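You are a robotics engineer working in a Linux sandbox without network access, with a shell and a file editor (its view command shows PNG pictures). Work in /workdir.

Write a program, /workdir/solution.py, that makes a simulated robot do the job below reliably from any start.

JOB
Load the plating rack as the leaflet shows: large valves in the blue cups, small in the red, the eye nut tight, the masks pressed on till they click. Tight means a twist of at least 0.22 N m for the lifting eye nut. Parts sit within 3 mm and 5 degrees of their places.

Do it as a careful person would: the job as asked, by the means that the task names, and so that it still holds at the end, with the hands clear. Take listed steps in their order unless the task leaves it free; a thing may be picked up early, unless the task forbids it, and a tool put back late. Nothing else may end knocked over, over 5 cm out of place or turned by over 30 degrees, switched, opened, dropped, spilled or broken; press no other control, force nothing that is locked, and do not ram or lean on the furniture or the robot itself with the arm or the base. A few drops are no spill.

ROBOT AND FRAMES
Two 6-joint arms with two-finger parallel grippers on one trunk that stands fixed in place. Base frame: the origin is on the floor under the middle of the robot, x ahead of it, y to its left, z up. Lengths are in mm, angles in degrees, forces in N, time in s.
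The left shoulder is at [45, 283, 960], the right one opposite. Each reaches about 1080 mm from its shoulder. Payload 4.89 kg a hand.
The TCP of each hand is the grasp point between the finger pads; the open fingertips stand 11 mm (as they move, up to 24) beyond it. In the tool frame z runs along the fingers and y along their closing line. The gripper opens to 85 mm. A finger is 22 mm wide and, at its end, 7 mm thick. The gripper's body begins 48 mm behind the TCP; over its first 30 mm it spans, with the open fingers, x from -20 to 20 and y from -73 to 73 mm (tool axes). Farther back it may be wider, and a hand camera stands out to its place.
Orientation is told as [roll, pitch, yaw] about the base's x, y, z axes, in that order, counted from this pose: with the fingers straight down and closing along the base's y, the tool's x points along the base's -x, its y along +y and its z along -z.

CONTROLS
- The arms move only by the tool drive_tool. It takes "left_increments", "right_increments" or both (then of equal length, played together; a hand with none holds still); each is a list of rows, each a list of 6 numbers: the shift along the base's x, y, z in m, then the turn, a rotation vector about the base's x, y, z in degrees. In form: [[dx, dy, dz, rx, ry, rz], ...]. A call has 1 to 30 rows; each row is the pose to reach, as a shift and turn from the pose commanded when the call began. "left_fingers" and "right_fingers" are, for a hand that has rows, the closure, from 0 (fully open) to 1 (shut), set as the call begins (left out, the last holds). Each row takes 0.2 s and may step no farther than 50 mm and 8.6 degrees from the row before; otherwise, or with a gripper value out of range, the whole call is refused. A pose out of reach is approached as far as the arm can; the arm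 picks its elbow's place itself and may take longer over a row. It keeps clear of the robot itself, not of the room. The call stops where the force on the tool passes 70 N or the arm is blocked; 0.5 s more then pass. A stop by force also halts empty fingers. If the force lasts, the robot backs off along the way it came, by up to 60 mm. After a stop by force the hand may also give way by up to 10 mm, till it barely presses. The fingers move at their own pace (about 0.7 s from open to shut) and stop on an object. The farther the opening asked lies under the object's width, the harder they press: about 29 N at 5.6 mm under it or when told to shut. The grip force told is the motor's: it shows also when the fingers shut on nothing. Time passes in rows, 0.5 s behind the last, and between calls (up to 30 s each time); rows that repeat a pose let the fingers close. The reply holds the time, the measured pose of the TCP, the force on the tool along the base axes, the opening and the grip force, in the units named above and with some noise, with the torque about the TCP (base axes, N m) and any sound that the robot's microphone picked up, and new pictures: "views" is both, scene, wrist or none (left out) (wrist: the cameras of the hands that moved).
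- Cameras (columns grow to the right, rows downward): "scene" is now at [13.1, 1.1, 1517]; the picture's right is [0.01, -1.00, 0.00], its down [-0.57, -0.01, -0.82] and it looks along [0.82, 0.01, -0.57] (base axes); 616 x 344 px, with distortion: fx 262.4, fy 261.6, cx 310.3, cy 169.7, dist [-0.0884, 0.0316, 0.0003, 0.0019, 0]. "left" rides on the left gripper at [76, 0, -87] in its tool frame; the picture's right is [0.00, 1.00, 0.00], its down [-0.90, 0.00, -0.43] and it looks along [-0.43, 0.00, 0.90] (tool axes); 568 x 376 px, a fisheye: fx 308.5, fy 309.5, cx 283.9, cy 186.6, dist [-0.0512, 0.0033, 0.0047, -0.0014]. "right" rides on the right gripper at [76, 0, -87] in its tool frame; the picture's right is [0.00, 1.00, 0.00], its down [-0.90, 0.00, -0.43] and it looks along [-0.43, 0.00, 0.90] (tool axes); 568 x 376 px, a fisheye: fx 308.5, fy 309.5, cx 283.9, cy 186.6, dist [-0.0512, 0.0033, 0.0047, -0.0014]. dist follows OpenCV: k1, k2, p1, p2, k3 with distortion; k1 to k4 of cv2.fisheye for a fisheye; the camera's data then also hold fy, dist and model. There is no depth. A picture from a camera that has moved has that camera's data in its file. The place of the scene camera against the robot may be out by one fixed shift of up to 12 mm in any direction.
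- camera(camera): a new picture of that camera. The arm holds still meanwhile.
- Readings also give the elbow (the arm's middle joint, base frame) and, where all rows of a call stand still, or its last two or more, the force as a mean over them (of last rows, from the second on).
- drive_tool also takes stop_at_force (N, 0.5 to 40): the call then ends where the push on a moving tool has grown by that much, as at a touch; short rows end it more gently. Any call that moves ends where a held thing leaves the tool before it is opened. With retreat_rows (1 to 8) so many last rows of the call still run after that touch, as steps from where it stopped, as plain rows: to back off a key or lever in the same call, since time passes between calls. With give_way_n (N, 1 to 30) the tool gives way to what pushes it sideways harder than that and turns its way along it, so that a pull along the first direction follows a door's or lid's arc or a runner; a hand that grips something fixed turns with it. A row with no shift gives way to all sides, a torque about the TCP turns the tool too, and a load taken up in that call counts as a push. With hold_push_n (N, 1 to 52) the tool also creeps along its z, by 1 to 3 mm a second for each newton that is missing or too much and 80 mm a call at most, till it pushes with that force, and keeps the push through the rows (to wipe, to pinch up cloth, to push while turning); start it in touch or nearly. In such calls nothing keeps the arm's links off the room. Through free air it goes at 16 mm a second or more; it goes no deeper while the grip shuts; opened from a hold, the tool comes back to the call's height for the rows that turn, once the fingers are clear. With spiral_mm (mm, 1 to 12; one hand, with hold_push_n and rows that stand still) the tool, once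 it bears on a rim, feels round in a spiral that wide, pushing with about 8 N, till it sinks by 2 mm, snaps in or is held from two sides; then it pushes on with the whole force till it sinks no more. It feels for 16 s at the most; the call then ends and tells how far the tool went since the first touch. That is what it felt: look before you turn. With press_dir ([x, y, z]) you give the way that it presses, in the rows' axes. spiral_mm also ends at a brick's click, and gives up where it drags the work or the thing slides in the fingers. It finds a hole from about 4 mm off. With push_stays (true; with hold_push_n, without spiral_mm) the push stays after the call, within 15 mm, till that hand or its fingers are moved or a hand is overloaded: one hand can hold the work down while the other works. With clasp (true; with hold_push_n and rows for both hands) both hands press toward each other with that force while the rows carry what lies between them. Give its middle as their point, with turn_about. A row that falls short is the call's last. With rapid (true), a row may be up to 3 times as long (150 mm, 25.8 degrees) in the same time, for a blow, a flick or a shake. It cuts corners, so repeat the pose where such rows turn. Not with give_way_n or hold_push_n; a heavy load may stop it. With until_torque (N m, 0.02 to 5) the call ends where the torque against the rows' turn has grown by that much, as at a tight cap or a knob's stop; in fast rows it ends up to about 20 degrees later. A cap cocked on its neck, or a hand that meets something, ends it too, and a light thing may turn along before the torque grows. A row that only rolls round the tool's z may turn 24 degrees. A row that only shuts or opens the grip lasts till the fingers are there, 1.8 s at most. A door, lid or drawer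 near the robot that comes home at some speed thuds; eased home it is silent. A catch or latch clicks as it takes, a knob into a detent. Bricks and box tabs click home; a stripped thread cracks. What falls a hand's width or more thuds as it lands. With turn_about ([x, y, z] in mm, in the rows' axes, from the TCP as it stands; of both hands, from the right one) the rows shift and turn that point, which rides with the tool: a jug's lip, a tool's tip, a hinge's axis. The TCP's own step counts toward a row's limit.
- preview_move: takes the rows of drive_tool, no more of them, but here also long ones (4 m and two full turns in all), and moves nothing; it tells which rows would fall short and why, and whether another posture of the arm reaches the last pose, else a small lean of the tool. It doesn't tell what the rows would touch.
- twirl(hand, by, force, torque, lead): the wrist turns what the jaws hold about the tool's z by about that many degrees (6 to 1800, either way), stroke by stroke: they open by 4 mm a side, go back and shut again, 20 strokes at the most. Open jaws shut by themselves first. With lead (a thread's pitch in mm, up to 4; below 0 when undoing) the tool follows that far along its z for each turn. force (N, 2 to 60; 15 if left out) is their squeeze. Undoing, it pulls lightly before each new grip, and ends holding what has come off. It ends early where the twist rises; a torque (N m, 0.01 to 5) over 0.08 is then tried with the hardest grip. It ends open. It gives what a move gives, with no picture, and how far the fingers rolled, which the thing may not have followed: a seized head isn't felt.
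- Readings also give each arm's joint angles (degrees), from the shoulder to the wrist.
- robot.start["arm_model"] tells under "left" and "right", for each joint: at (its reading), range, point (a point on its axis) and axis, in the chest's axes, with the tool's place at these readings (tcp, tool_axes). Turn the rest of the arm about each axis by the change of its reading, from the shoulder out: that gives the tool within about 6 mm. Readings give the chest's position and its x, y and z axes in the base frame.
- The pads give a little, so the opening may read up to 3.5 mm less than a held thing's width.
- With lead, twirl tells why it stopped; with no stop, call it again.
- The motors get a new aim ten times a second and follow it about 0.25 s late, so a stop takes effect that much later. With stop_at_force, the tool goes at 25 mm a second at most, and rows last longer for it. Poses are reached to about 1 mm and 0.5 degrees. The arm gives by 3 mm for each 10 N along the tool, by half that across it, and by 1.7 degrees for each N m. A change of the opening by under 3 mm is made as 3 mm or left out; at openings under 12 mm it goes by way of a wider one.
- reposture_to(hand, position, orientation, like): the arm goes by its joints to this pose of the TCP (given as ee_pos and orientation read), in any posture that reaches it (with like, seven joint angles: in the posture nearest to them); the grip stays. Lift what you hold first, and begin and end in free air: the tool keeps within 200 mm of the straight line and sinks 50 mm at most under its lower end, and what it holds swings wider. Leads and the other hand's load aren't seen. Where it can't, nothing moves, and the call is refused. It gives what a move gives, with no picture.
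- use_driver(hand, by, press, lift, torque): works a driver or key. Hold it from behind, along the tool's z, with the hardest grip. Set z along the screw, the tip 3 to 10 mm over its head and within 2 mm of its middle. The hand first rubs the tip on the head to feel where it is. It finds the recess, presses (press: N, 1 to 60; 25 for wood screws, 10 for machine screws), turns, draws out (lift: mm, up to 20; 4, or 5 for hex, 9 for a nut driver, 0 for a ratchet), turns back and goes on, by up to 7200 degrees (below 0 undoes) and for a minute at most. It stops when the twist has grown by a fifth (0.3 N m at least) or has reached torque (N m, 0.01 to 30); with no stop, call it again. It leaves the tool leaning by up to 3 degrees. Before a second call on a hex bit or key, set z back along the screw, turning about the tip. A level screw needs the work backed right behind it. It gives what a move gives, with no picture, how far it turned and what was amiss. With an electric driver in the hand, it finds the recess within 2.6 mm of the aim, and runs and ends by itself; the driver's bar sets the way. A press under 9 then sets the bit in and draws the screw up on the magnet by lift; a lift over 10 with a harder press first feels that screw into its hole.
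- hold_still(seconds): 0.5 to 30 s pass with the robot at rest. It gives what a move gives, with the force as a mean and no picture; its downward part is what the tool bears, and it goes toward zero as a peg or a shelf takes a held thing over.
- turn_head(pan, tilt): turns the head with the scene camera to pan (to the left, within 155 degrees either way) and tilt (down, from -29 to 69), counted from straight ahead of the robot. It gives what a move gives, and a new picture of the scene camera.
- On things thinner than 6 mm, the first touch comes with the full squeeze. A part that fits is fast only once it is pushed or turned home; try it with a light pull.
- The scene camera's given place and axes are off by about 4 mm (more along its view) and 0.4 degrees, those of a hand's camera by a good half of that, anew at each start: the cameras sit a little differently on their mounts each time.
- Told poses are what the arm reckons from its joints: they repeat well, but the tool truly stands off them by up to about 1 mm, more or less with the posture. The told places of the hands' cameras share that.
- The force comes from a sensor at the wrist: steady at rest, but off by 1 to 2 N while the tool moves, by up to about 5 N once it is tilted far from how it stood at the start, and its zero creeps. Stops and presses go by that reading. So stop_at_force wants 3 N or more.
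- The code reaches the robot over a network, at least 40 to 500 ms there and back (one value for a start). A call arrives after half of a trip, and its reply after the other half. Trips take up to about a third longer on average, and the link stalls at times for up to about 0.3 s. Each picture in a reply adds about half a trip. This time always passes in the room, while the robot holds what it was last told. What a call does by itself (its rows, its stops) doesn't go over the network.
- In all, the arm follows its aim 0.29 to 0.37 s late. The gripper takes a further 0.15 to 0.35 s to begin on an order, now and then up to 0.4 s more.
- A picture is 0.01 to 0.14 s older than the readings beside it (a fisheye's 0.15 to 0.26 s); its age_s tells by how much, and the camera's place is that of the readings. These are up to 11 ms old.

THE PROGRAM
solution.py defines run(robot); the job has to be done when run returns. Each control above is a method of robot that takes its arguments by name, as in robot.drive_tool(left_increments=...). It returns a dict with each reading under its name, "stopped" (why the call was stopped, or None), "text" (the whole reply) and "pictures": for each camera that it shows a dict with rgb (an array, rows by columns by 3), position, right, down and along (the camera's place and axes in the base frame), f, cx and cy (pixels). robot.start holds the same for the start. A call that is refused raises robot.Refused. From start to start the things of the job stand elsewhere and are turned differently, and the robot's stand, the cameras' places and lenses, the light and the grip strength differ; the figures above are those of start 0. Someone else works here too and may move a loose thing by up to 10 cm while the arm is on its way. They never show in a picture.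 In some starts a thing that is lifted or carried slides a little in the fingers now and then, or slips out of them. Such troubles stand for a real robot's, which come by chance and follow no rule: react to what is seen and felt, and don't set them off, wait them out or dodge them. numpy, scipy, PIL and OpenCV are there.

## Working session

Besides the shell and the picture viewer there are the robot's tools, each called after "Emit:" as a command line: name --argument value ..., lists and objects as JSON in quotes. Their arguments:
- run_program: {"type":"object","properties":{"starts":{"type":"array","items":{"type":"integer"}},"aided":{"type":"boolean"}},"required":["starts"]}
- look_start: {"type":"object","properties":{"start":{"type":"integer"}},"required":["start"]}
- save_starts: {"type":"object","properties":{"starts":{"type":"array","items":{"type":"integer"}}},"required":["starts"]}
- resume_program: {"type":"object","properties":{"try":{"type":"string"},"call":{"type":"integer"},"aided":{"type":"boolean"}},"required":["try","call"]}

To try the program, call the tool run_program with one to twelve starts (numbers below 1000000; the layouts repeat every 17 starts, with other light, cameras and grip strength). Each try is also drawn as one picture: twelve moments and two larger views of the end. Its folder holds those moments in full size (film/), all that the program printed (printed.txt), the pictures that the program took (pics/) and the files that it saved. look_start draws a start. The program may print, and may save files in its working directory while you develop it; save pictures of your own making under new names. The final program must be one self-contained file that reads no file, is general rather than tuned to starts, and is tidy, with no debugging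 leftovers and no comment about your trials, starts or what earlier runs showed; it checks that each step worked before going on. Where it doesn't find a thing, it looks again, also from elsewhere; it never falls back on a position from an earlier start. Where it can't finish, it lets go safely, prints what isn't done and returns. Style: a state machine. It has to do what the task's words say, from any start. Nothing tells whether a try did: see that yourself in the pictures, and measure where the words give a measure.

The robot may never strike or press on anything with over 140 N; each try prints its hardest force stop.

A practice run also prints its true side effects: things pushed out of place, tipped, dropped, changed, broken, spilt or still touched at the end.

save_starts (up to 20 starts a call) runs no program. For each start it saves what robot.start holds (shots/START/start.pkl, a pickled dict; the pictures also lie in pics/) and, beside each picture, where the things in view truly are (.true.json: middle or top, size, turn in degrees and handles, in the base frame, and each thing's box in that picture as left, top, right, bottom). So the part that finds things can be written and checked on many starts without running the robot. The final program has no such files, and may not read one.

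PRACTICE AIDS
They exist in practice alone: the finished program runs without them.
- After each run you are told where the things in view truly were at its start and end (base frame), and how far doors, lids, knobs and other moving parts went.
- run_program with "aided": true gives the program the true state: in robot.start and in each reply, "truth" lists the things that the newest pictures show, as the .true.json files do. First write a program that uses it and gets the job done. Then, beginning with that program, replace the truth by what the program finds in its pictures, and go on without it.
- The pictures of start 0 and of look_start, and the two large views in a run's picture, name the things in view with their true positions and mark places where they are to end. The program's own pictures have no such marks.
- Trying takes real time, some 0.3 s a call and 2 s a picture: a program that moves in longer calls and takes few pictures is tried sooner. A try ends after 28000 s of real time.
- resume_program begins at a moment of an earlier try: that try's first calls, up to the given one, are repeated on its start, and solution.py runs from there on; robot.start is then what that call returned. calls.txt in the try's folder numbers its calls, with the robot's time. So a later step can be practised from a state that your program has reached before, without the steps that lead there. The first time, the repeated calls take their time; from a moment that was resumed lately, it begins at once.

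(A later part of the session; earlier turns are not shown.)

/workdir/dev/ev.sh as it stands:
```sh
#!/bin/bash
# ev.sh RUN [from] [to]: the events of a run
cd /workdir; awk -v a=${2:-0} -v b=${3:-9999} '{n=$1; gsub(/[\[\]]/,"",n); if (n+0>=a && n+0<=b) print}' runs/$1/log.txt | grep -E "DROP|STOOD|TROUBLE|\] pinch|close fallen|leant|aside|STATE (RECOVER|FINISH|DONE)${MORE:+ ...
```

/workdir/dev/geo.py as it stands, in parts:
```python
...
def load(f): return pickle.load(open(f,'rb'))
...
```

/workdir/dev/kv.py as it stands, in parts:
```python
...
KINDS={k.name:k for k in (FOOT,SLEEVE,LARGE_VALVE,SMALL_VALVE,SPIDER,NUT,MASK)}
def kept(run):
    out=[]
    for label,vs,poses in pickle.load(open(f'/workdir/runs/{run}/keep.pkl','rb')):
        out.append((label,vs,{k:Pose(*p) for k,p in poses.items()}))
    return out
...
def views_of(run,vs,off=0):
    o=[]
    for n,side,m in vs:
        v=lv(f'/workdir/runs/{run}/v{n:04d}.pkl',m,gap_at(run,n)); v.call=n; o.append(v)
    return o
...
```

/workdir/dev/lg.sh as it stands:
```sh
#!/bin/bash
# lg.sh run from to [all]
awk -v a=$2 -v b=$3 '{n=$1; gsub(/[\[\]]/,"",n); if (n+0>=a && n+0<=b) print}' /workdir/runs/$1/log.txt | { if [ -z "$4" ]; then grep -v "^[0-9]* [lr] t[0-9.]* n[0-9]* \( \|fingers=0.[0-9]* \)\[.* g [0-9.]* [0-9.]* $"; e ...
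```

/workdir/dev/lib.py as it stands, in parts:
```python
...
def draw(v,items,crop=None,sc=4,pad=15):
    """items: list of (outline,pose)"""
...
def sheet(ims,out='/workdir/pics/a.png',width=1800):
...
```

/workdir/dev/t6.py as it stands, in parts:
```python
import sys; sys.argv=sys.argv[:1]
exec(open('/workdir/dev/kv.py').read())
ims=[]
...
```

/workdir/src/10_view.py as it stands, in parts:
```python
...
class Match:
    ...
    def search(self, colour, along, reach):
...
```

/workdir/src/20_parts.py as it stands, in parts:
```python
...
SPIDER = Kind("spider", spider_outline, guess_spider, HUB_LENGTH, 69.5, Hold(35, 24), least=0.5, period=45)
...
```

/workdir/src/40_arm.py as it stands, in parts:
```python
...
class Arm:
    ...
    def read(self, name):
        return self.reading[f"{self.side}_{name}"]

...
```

```bash
cd /workdir; grep -H "thud" runs/026_*/log.txt | sed 's/runs\///; s/  */ /g' | cut -c1-60,130-260; python - <<'EOF'
import cv2,glob,numpy as np,pickle
ims=[]
for d in sorted(glob.glob('/workdir/runs/026_*')):
    f=sorted(glob.glob(d+'/v*.pkl'))[-1]
    im=cv2.imdecode(pickle.load(open(f,'rb'))['pic']['rgb'],1)[...,::-1].copy()
    im=im[20:376,90:480].copy(); cv2.putText(im,d[-3:],(5,20),0,0.7,(0,255,255),2); ims.append(im)
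cv2.imwrite('/workdir/pics/a.png',np.vstack([np.hstack(ims[i:i+4]) for i in (0,4,8)]))
EOF
for r in 102 124 126 129 133 134 135; do echo == $r; W=130 dev/ev.sh 026_start$r | grep -v "pinch\|STATE"; done
```

```text
026_start124/log.txt:79 r t147.8 n17 [669.8, -149.7, 935.7] 7 (right hand): the held thing left the tool; the comma heard: thud
026_start134/log.txt:572 r t1184.7 n17 [836.9, -184.8, 940.5n row 4 (right hand): the held thing left the tool; the comma heard: thud
== 102
 [133] TROUBLE PLACE the large valve does not go into its seat
 [133] aside <[675 280 741] y10 l0> <[675 280 842] y-179 l169> 230
 [360] aside <[675 -280 741] y90.1 l0> <[675 -280 785] y179 l140> 120
== 124
 [59] aside <[675 -280 740] y-6.8 l0> <[675 -280 804] y180 l155> 140
 [79] TROUBLE PLACE the part has slipped out of the fingers
 [209] close fallen sleeve [631 -223 751] -140 88.01 0.71 None
 [216] aside <[675 -280 740] y-179 l0> <[691 -279 782] y-179 l127> 120
 [348] TROUBLE PLACE the large valve does not go into its seat
 [348] aside <[675 280 740] y10.5 l0> <[675 279 840] y180 l178> 230
== 126
 [129] TROUBLE PLACE the part has slipped out of the fingers
 [315] TROUBLE PLACE the spider does not go onto the post
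 [315] aside <[675 -280 740] y15.6 l0> <[674 -279 775] y179 l164> 170
 [437] aside <[675 -280 740] y0 l0> <[675 -279 777] y-180 l175> 120
== 129
 [28] TROUBLE CALIBRATE the looks at the foot do not agree
 [88] aside <[675 -280 740] y-8 l0> <[674 -280 805] y-180 l154> 140
 [325] aside <[675 -280 740] y-0.1 l0> <[674 -279 777] y180 l179> 120
== 133
 [278] aside <[675 -280 740] y180 l0> <[675 -280 777] y179 l155> 120
 [305] TROUBLE PLACE the eye nut's thread has not caught
 [305] aside <[675 -280 740] y88.3 l0> <[674 -281 783] y-180 l179> 180
 [498] TROUBLE PLACE the part has slipped out of the fingers
 [682] close fallen mask [855 -251 755] -176 87.81 0.85 None
 [689] aside <[675 -280 740] y179 l0> <[695 -280 763] y-179 l122> 110
 [694] TROUBLE STAND_UP the part has slipped out of the fingers
 [768] close fallen mask [691 -282 746] -11.02 89.87 0.77 None
 [775] aside <[675 -280 740] y0 l0> <[654 -280 765] y179 l130> 110
== 134
 [154] TROUBLE PLACE the large valve does not go into its seat
 [154] aside <[675 280 740] y13.4 l0> <[675 280 841] y180 l179> 240
 [255] TROUBLE PLACE the large valve does not go into its seat
 [255] aside <[675 280 740] y4.7 l0> <[675 280 841] y-180 l178> 230
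 [441] aside <[675 -280 740] y-179 l0> <[675 -280 778] y180 l155> 90
 [572] TROUBLE PLACE the part has slipped out of the fingers
 [805] close fallen mask [939 -269 747] 5.2 90.91 0.84 None
 [812] aside <[675 -280 747] y-45 l90> <[687 -291 765] y135 l179> 70
 [831] close fallen mask [682 -287 747] -45.78 86.1 0.89 None
 [838] aside <[675 -280 740] y179 l0> <[695 -279 765] y-179 l124> 90
== 135
 [112] TROUBLE PLACE the large valve does not go into its seat
 [112] aside <[675 280 739] y13.3 l0> <[674 280 839] y-180 l179> 230
 [113] TROUBLE RECOVER the part has slipped out of the fingers
 [302] aside <[675 -280 739] y-179 l0> <[674 -280 776] y180 l164> 90
```

View /workdir/pics/a.png

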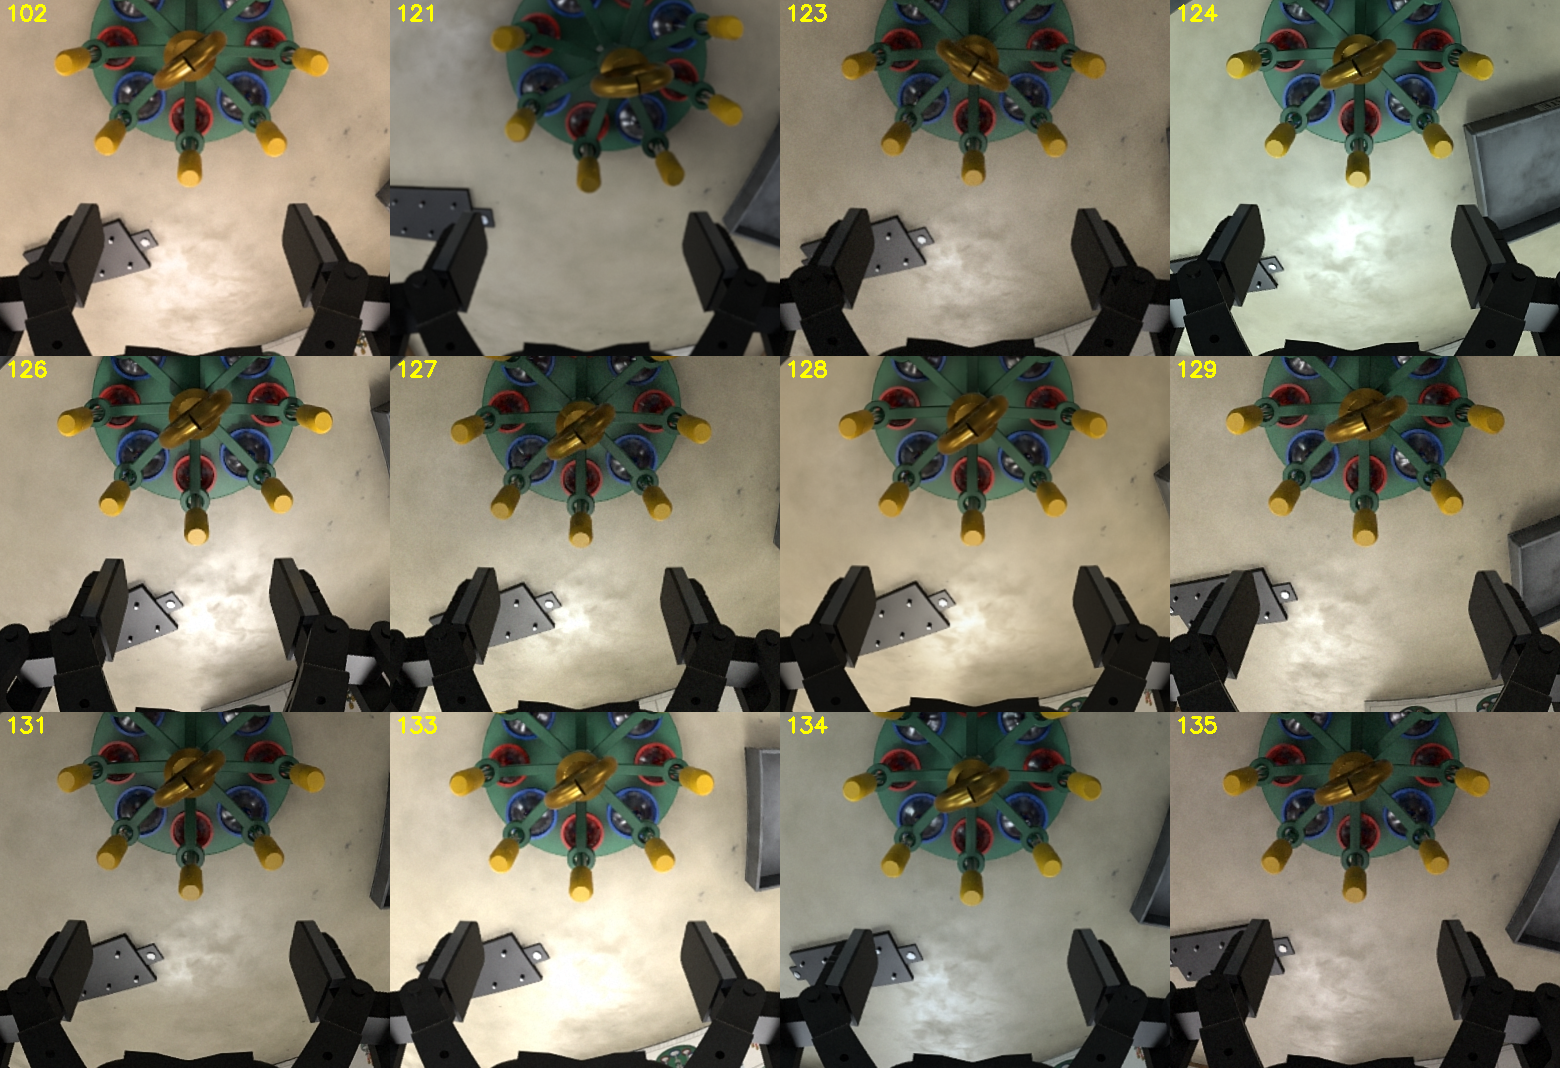

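```bash
cd /workdir; python - <<'EOF'
import re
for run,n in (('026_start102',133),('026_start124',348),('026_start134',154),('026_start134',255),('026_start135',112),('024_start105',276),('026_start126',315)):
    L=open(f'/workdir/runs/{run}/log.txt').read().split('\n')
    i=next(i for i,l in enumerate(L) if f'[{n}] TROUBLE' in l); j=max(k for k in range(i) if '] close ' in L[k])
    print(run,re.sub(r'\s+',' ',L[j])[:70])
    print('   ',*[re.sub(r'\s+',' ',l.split('>')[0].split()[-1]+l.split('shift')[1]) for l in L[j:i] if '] held' in l],'| short',*[l.split()[2] for l in L[j:i] if '] short' in l], '| gaps',sorted({m[1] for l in L[j+3:i] if (m:=re.search(r' g ([\d.]+) ',l))}))
EOF
W=150 dev/lg.sh 026_start126 300 315 | cut -c1-150; W=150 dev/lg.sh 026_start133 294 305 all| cut -c1-150; W=170 dev/lg.sh 026_start135 112 113 all | cut -c1-170
```

```text
026_start102  [103] close large valve <[954.62 261.98 745.2 ] y0.0 l0.0> 0.7 None
    l0.3 [-0.58 1.08 0.09] 0.41 None l0.6 [-0.79 -0.24 -0.07] 0.46 None | short 8.91 4.01 3.31 3.61 3.61 9.41 3.61 | gaps ['22.8', '6.5']
026_start124  [318] close large valve <[853.92 266.89 744. ] y0.0 l0.0> 0.6 None
    l0.9 [-1.4 0.64 -0.11] 0.43 None l1.0 [-1.22 -0.27 -0.04] 0.54 None | short 4.47 4.67 4.37 4.37 4.47 4.67 4.57 | gaps ['23.5', '6.5']
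026_start134  [124] close large valve <[882.35 226.37 744.1 ] y0.0 l0.0> 0.64 None
    l0.6 [-0.47 -0.38 -0.07] 0.47 None l0.8 [-0.14 0. -0.14] 0.68 None | short 3.43 3.43 3.53 3.63 3.53 9.13 3.73 | gaps ['23.2', '6.5']
026_start134  [225] close large valve <[880.56 349.78 744.1 ] y0.0 l0.0> 0.67 None
    l0.2 [ 0.43 -0.36 -0.17] 0.83 None l1.6 [-3.47 1.59 0.07] 0.63 None | short 14.53 14.33 14.43 14.33 14.03 13.73 14.33 | gaps ['23.2', '6.5']
026_start135  [82] close large valve <[901.66 223.18 743.2 ] y0.0 l0.0> 0.55 None
    l0.2 [ 0.56 0.3 -0.13] 0.76 None l0.4 [-0.69 0.01 -0.02] 0.43 None | short 14.37 14.27 14.27 14.07 13.87 13.97 14.07 | gaps ['22.9', '6.5']
024_start105  [246] close small valve <[828.26 271.81 744.6 ] y0.0 l0.0> 0.77 None
    l0.3 [-0.64 1.61 -0.15] 0.62 None l0.3 [ 0.27 -0.28 -0.04] 0.64 None | short 4.23 4.33 4.33 4.43 4.33 4.03 4.53 | gaps ['23.2', '6.5']
026_start126  [297] close spider <[ 987.9 -189.99 740.2 ] y29.8 l0.0> 0.85 None
    l0.1 [-0.08 -0.44 -0.02] 0.23 None l0.1 [ 0.14 -0.65 0.07] 0.27 None | short 47.66 47.46 47.16 47.26 | gaps ['23.5', '39.7']
300 r t518.1 n1 fingers=1.0 [988.2, -190.1, 775.1] [0.0, -15.0, 13.9] F [1.2, -1.3, 1.4] Tz 0.05 g 23.5 32.7 
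 [301] STATE PLACE 9 wall 560
 [304] foot <[691.17 0.19 739.69] y15.4 l0.0> 0.46
 [304] held spider <[689.24 -0.52 872.48] y15.7 l0.1> shift [-0.08 -0.44 -0.02] 0.23 None
 [306] foot <[691.18 0.31 740.19] y15.4 l0.0> 0.45
 [306] held spider <[691.98 -0.57 864.45] y15.6 l0.1> shift [0.14 -0.65 0.07] 0.27 None
308 r t530.9 n18 stop_at=5 [691.4, 1.7, 892.7] [0.0, -15.4, -0.1] F [0.0, -1.8, 1.4] Tz 0.04 g 23.5 33.0 TOUCH4
 [308] short 47.66 off [0.22 0.44 47.66] [0. -1.8 1.4] [0.13, 0.0, 0.04]
309 r t548.3 n3 hold_pu=8 press_d=[0, 0, -1] spiral_=2 [691.3, 2.7, 892.5] [0.1, -15.6, -1.8] F [2.5, -1.5, 8.1] Tz 0.05 g 23.5 33.1 the right tool we
310 r t549.5 n16 stop_at=5 [691.5, 2.8, 892.5] [0.2, -15.6, -1.4] F [0.7, -1.7, 1.8] Tz 0.04 g 23.5 32.8 TOUCH3
 [310] short 47.46 off [0.2 0.1 47.46] [0.7 -1.7 1.8] [0.19, 0.1, 0.04]
311 r t566.8 n3 hold_pu=8 press_d=[0, 0, -1] spiral_=2 [690.0, 0.9, 892.2] [0.0, -15.4, -1.9] F [1.4, -0.1, 5.8] Tz 0.03 g 23.5 32.5 the right tool we
312 r t568.0 n16 stop_at=5 [690.3, 0.8, 892.2] [0.0, -15.6, -1.3] F [0.8, -0.5, 1.1] Tz 0.04 g 23.5 32.6 TOUCH2
 [312] short 47.16 off [0.3 -0.1 47.16] [0.8 -0.5 1.1] [0.07, 0.11, 0.04]
313 r t585.3 n3 hold_pu=8 press_d=[0, 0, -1] spiral_=2 [692.0, 1.7, 892.5] [0.1, -15.5, -2.0] F [0.1, -2.2, 7.7] Tz 0.06 g 23.5 32.7 the right tool we
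314 r t586.5 n16 stop_at=5 [691.9, 1.7, 892.3] [0.2, -15.6, -1.1] F [0.8, -2.0, 1.7] Tz 0.06 g 23.5 32.9 TOUCH3
 [314] short 47.26 off [-0.1 0. 47.26] [0.8 -2. 1.7] [0.28, 0.13, 0.06]
315 r t603.9 n3 hold_pu=8 press_d=[0, 0, -1] spiral_=2 [693.2, 2.4, 892.1] [0.1, -15.5, -1.9] F [-1.5, -3.1, 7.4] Tz 0.08 g 23.5 32.9 the right tool w
 [315] TROUBLE PLACE the spider does not go onto the post
 [315] STATE RECOVER 9 wall 735
 [315] aside <[675. -280. 740.2] y15.6 l0.0> <[674.99 -279.04 775.05] y179.9 l164.6> 170
294 r t570.4 n9 stop_at=7 [675.4, -279.4, 783.4] [0.1, 0.1, 89.4] F [0.0, 0.8, 0.1] Tz 0.01 g 24.5 0.2 
295 r t572.0 n1 fingers=1.0 [675.4, -279.4, 783.4] [0.1, 0.1, 89.4] F [0.1, 0.8, -0.1] Tz 0.01 g 7.9 32.6 
296 r t574.1 n5 [674.6, -279.5, 799.2] [0.1, 0.1, 89.4] F [0.4, 0.9, -0.8] Tz 0.0 g 7.9 32.4 
 [296] STATE PLACE 10 wall 578
297 r t576.4 n7 [674.9, -279.5, 913.9] [0.1, 0.1, 89.4] F [-0.4, 0.2, -1.2] Tz 0.0 g 7.9 33.1 
298 r t580.2 n14 [689.4, -1.1, 913.8] [0.4, 0.6, 109.8] F [-1.7, -4.6, -1.0] Tz 0.01 g 8.4 32.8 
 [299] foot <[689.89 0.32 739.74] y21.9 l0.0> 0.54
 [299] held eye nut <[688.61 -1.46 870.61] y-163.6 l0.5> shift [-0.73 0.38 0.] 0.2 None
300 r t582.5 n4 [690.4, -0.7, 909.9] [0.4, 0.6, 109.8] F [-2.5, -5.2, 3.7] Tz 0.0 g 8.4 33.0 
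 [301] foot <[690.02 0.18 740.19] y21.9 l0.0> 0.53
 [301] held eye nut <[689.35 -1.47 866.67] y-161.9 l0.5> shift [-0.26 -0.4 -0.04] 0.3 None
302 r t584.4 n2 [691.6, -0.7, 905.3] [0.2, 0.6, 109.8] F [-0.4, -4.7, 3.5] Tz 0.02 g 8.4 33.1 
303 r t586.2 n13 stop_at=4 [691.7, -0.2, 902.6] [0.3, 0.3, 109.8] F [0.3, -4.2, 0.9] Tz 0.04 g 8.4 33.0 TOUCH5
 [303] nut over seat [0.58 -0.77 15.17] [0.3 -4.2 0.9]
304 r t590.7 n18 hold_pu=4 until_t=0.15 [690.6, 0.9, 902.5] [-0.7, -0.2, -90.1] F [-1.5, 0.9, 4.3] Tz 0.02 g 7.9 33.0 
 [304] nut over seat [-0.52 0.33 15.07] [-1.5 0.9 4.3] [-0.01, 0.13, 0.02]
305 r t593.5 n9 stop_at=8 [690.3, 1.9, 907.4] [-0.5, -0.4, -89.8] F [0.2, -0.3, -1.4] Tz 0.0 g 7.9 33.3 
 [305] TROUBLE PLACE the eye nut's thread has not caught
 [305] STATE RECOVER 10 wall 621
 [305] aside <[675. -280. 740.2] y88.3 l0.0> <[674.99 -281.17 783.44] y-180.0 l179.7> 180
112 l t206.8 n2 [737.6, 30.4, 869.0] [-0.3, -0.3, -20.0] F [0.8, 0.5, -1.0] Tz -0.02 g 6.5 27.9 
 [112] TROUBLE PLACE the large valve does not go into its seat
 [112] STATE RECOVER 1 wall 232
 [112] aside <[675. 280. 739.2] y13.3 l0.0> <[674.54 280.25 839.95] y-180.0 l179.7> 230
113 l t208.2 n4 [737.9, 30.5, 888.7] [-0.3, -0.3, -20.0] F [0.0, 0.7, -0.2] Tz 0.0 g 0.0 22.4 stopped in row 4 (left hand): the held thing left the tool; the comman
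 [113] TROUBLE RECOVER the part has slipped out of the fingers
 [113] STATE RECOVER 1 wall 233
```

```bash
cd /workdir; python - <<'EOF'
import sys; sys.argv=sys.argv[:1]
exec(open('/workdir/dev/kv.py').read())
ims=[]
for run,ns in (('026_start126',(304,)),('026_start133',(299,)),('026_start133',(301,)),('026_start135',(89,90,91)),('026_start124',(325,326)),('026_start134',(232,233,234))):
    for l,vs,P in kept(run):
        if l.startswith('held') and vs[0][0] in ns:
            v=views_of(run,vs)[0]; k=KINDS[l[5:]]
            im=draw(v,[(k.outline,P['part'])],(150,40,420,260) if k is not SPIDER else (110,0,460,285),1.6 if k is not SPIDER else 1.24)
            cv2.putText(im,f'{run[-3:]} {v.call}',(3,14),0,0.5,(0,255,255),1); ims.append(im)
sheet(ims)
EOF
```

```text
(no output)
```

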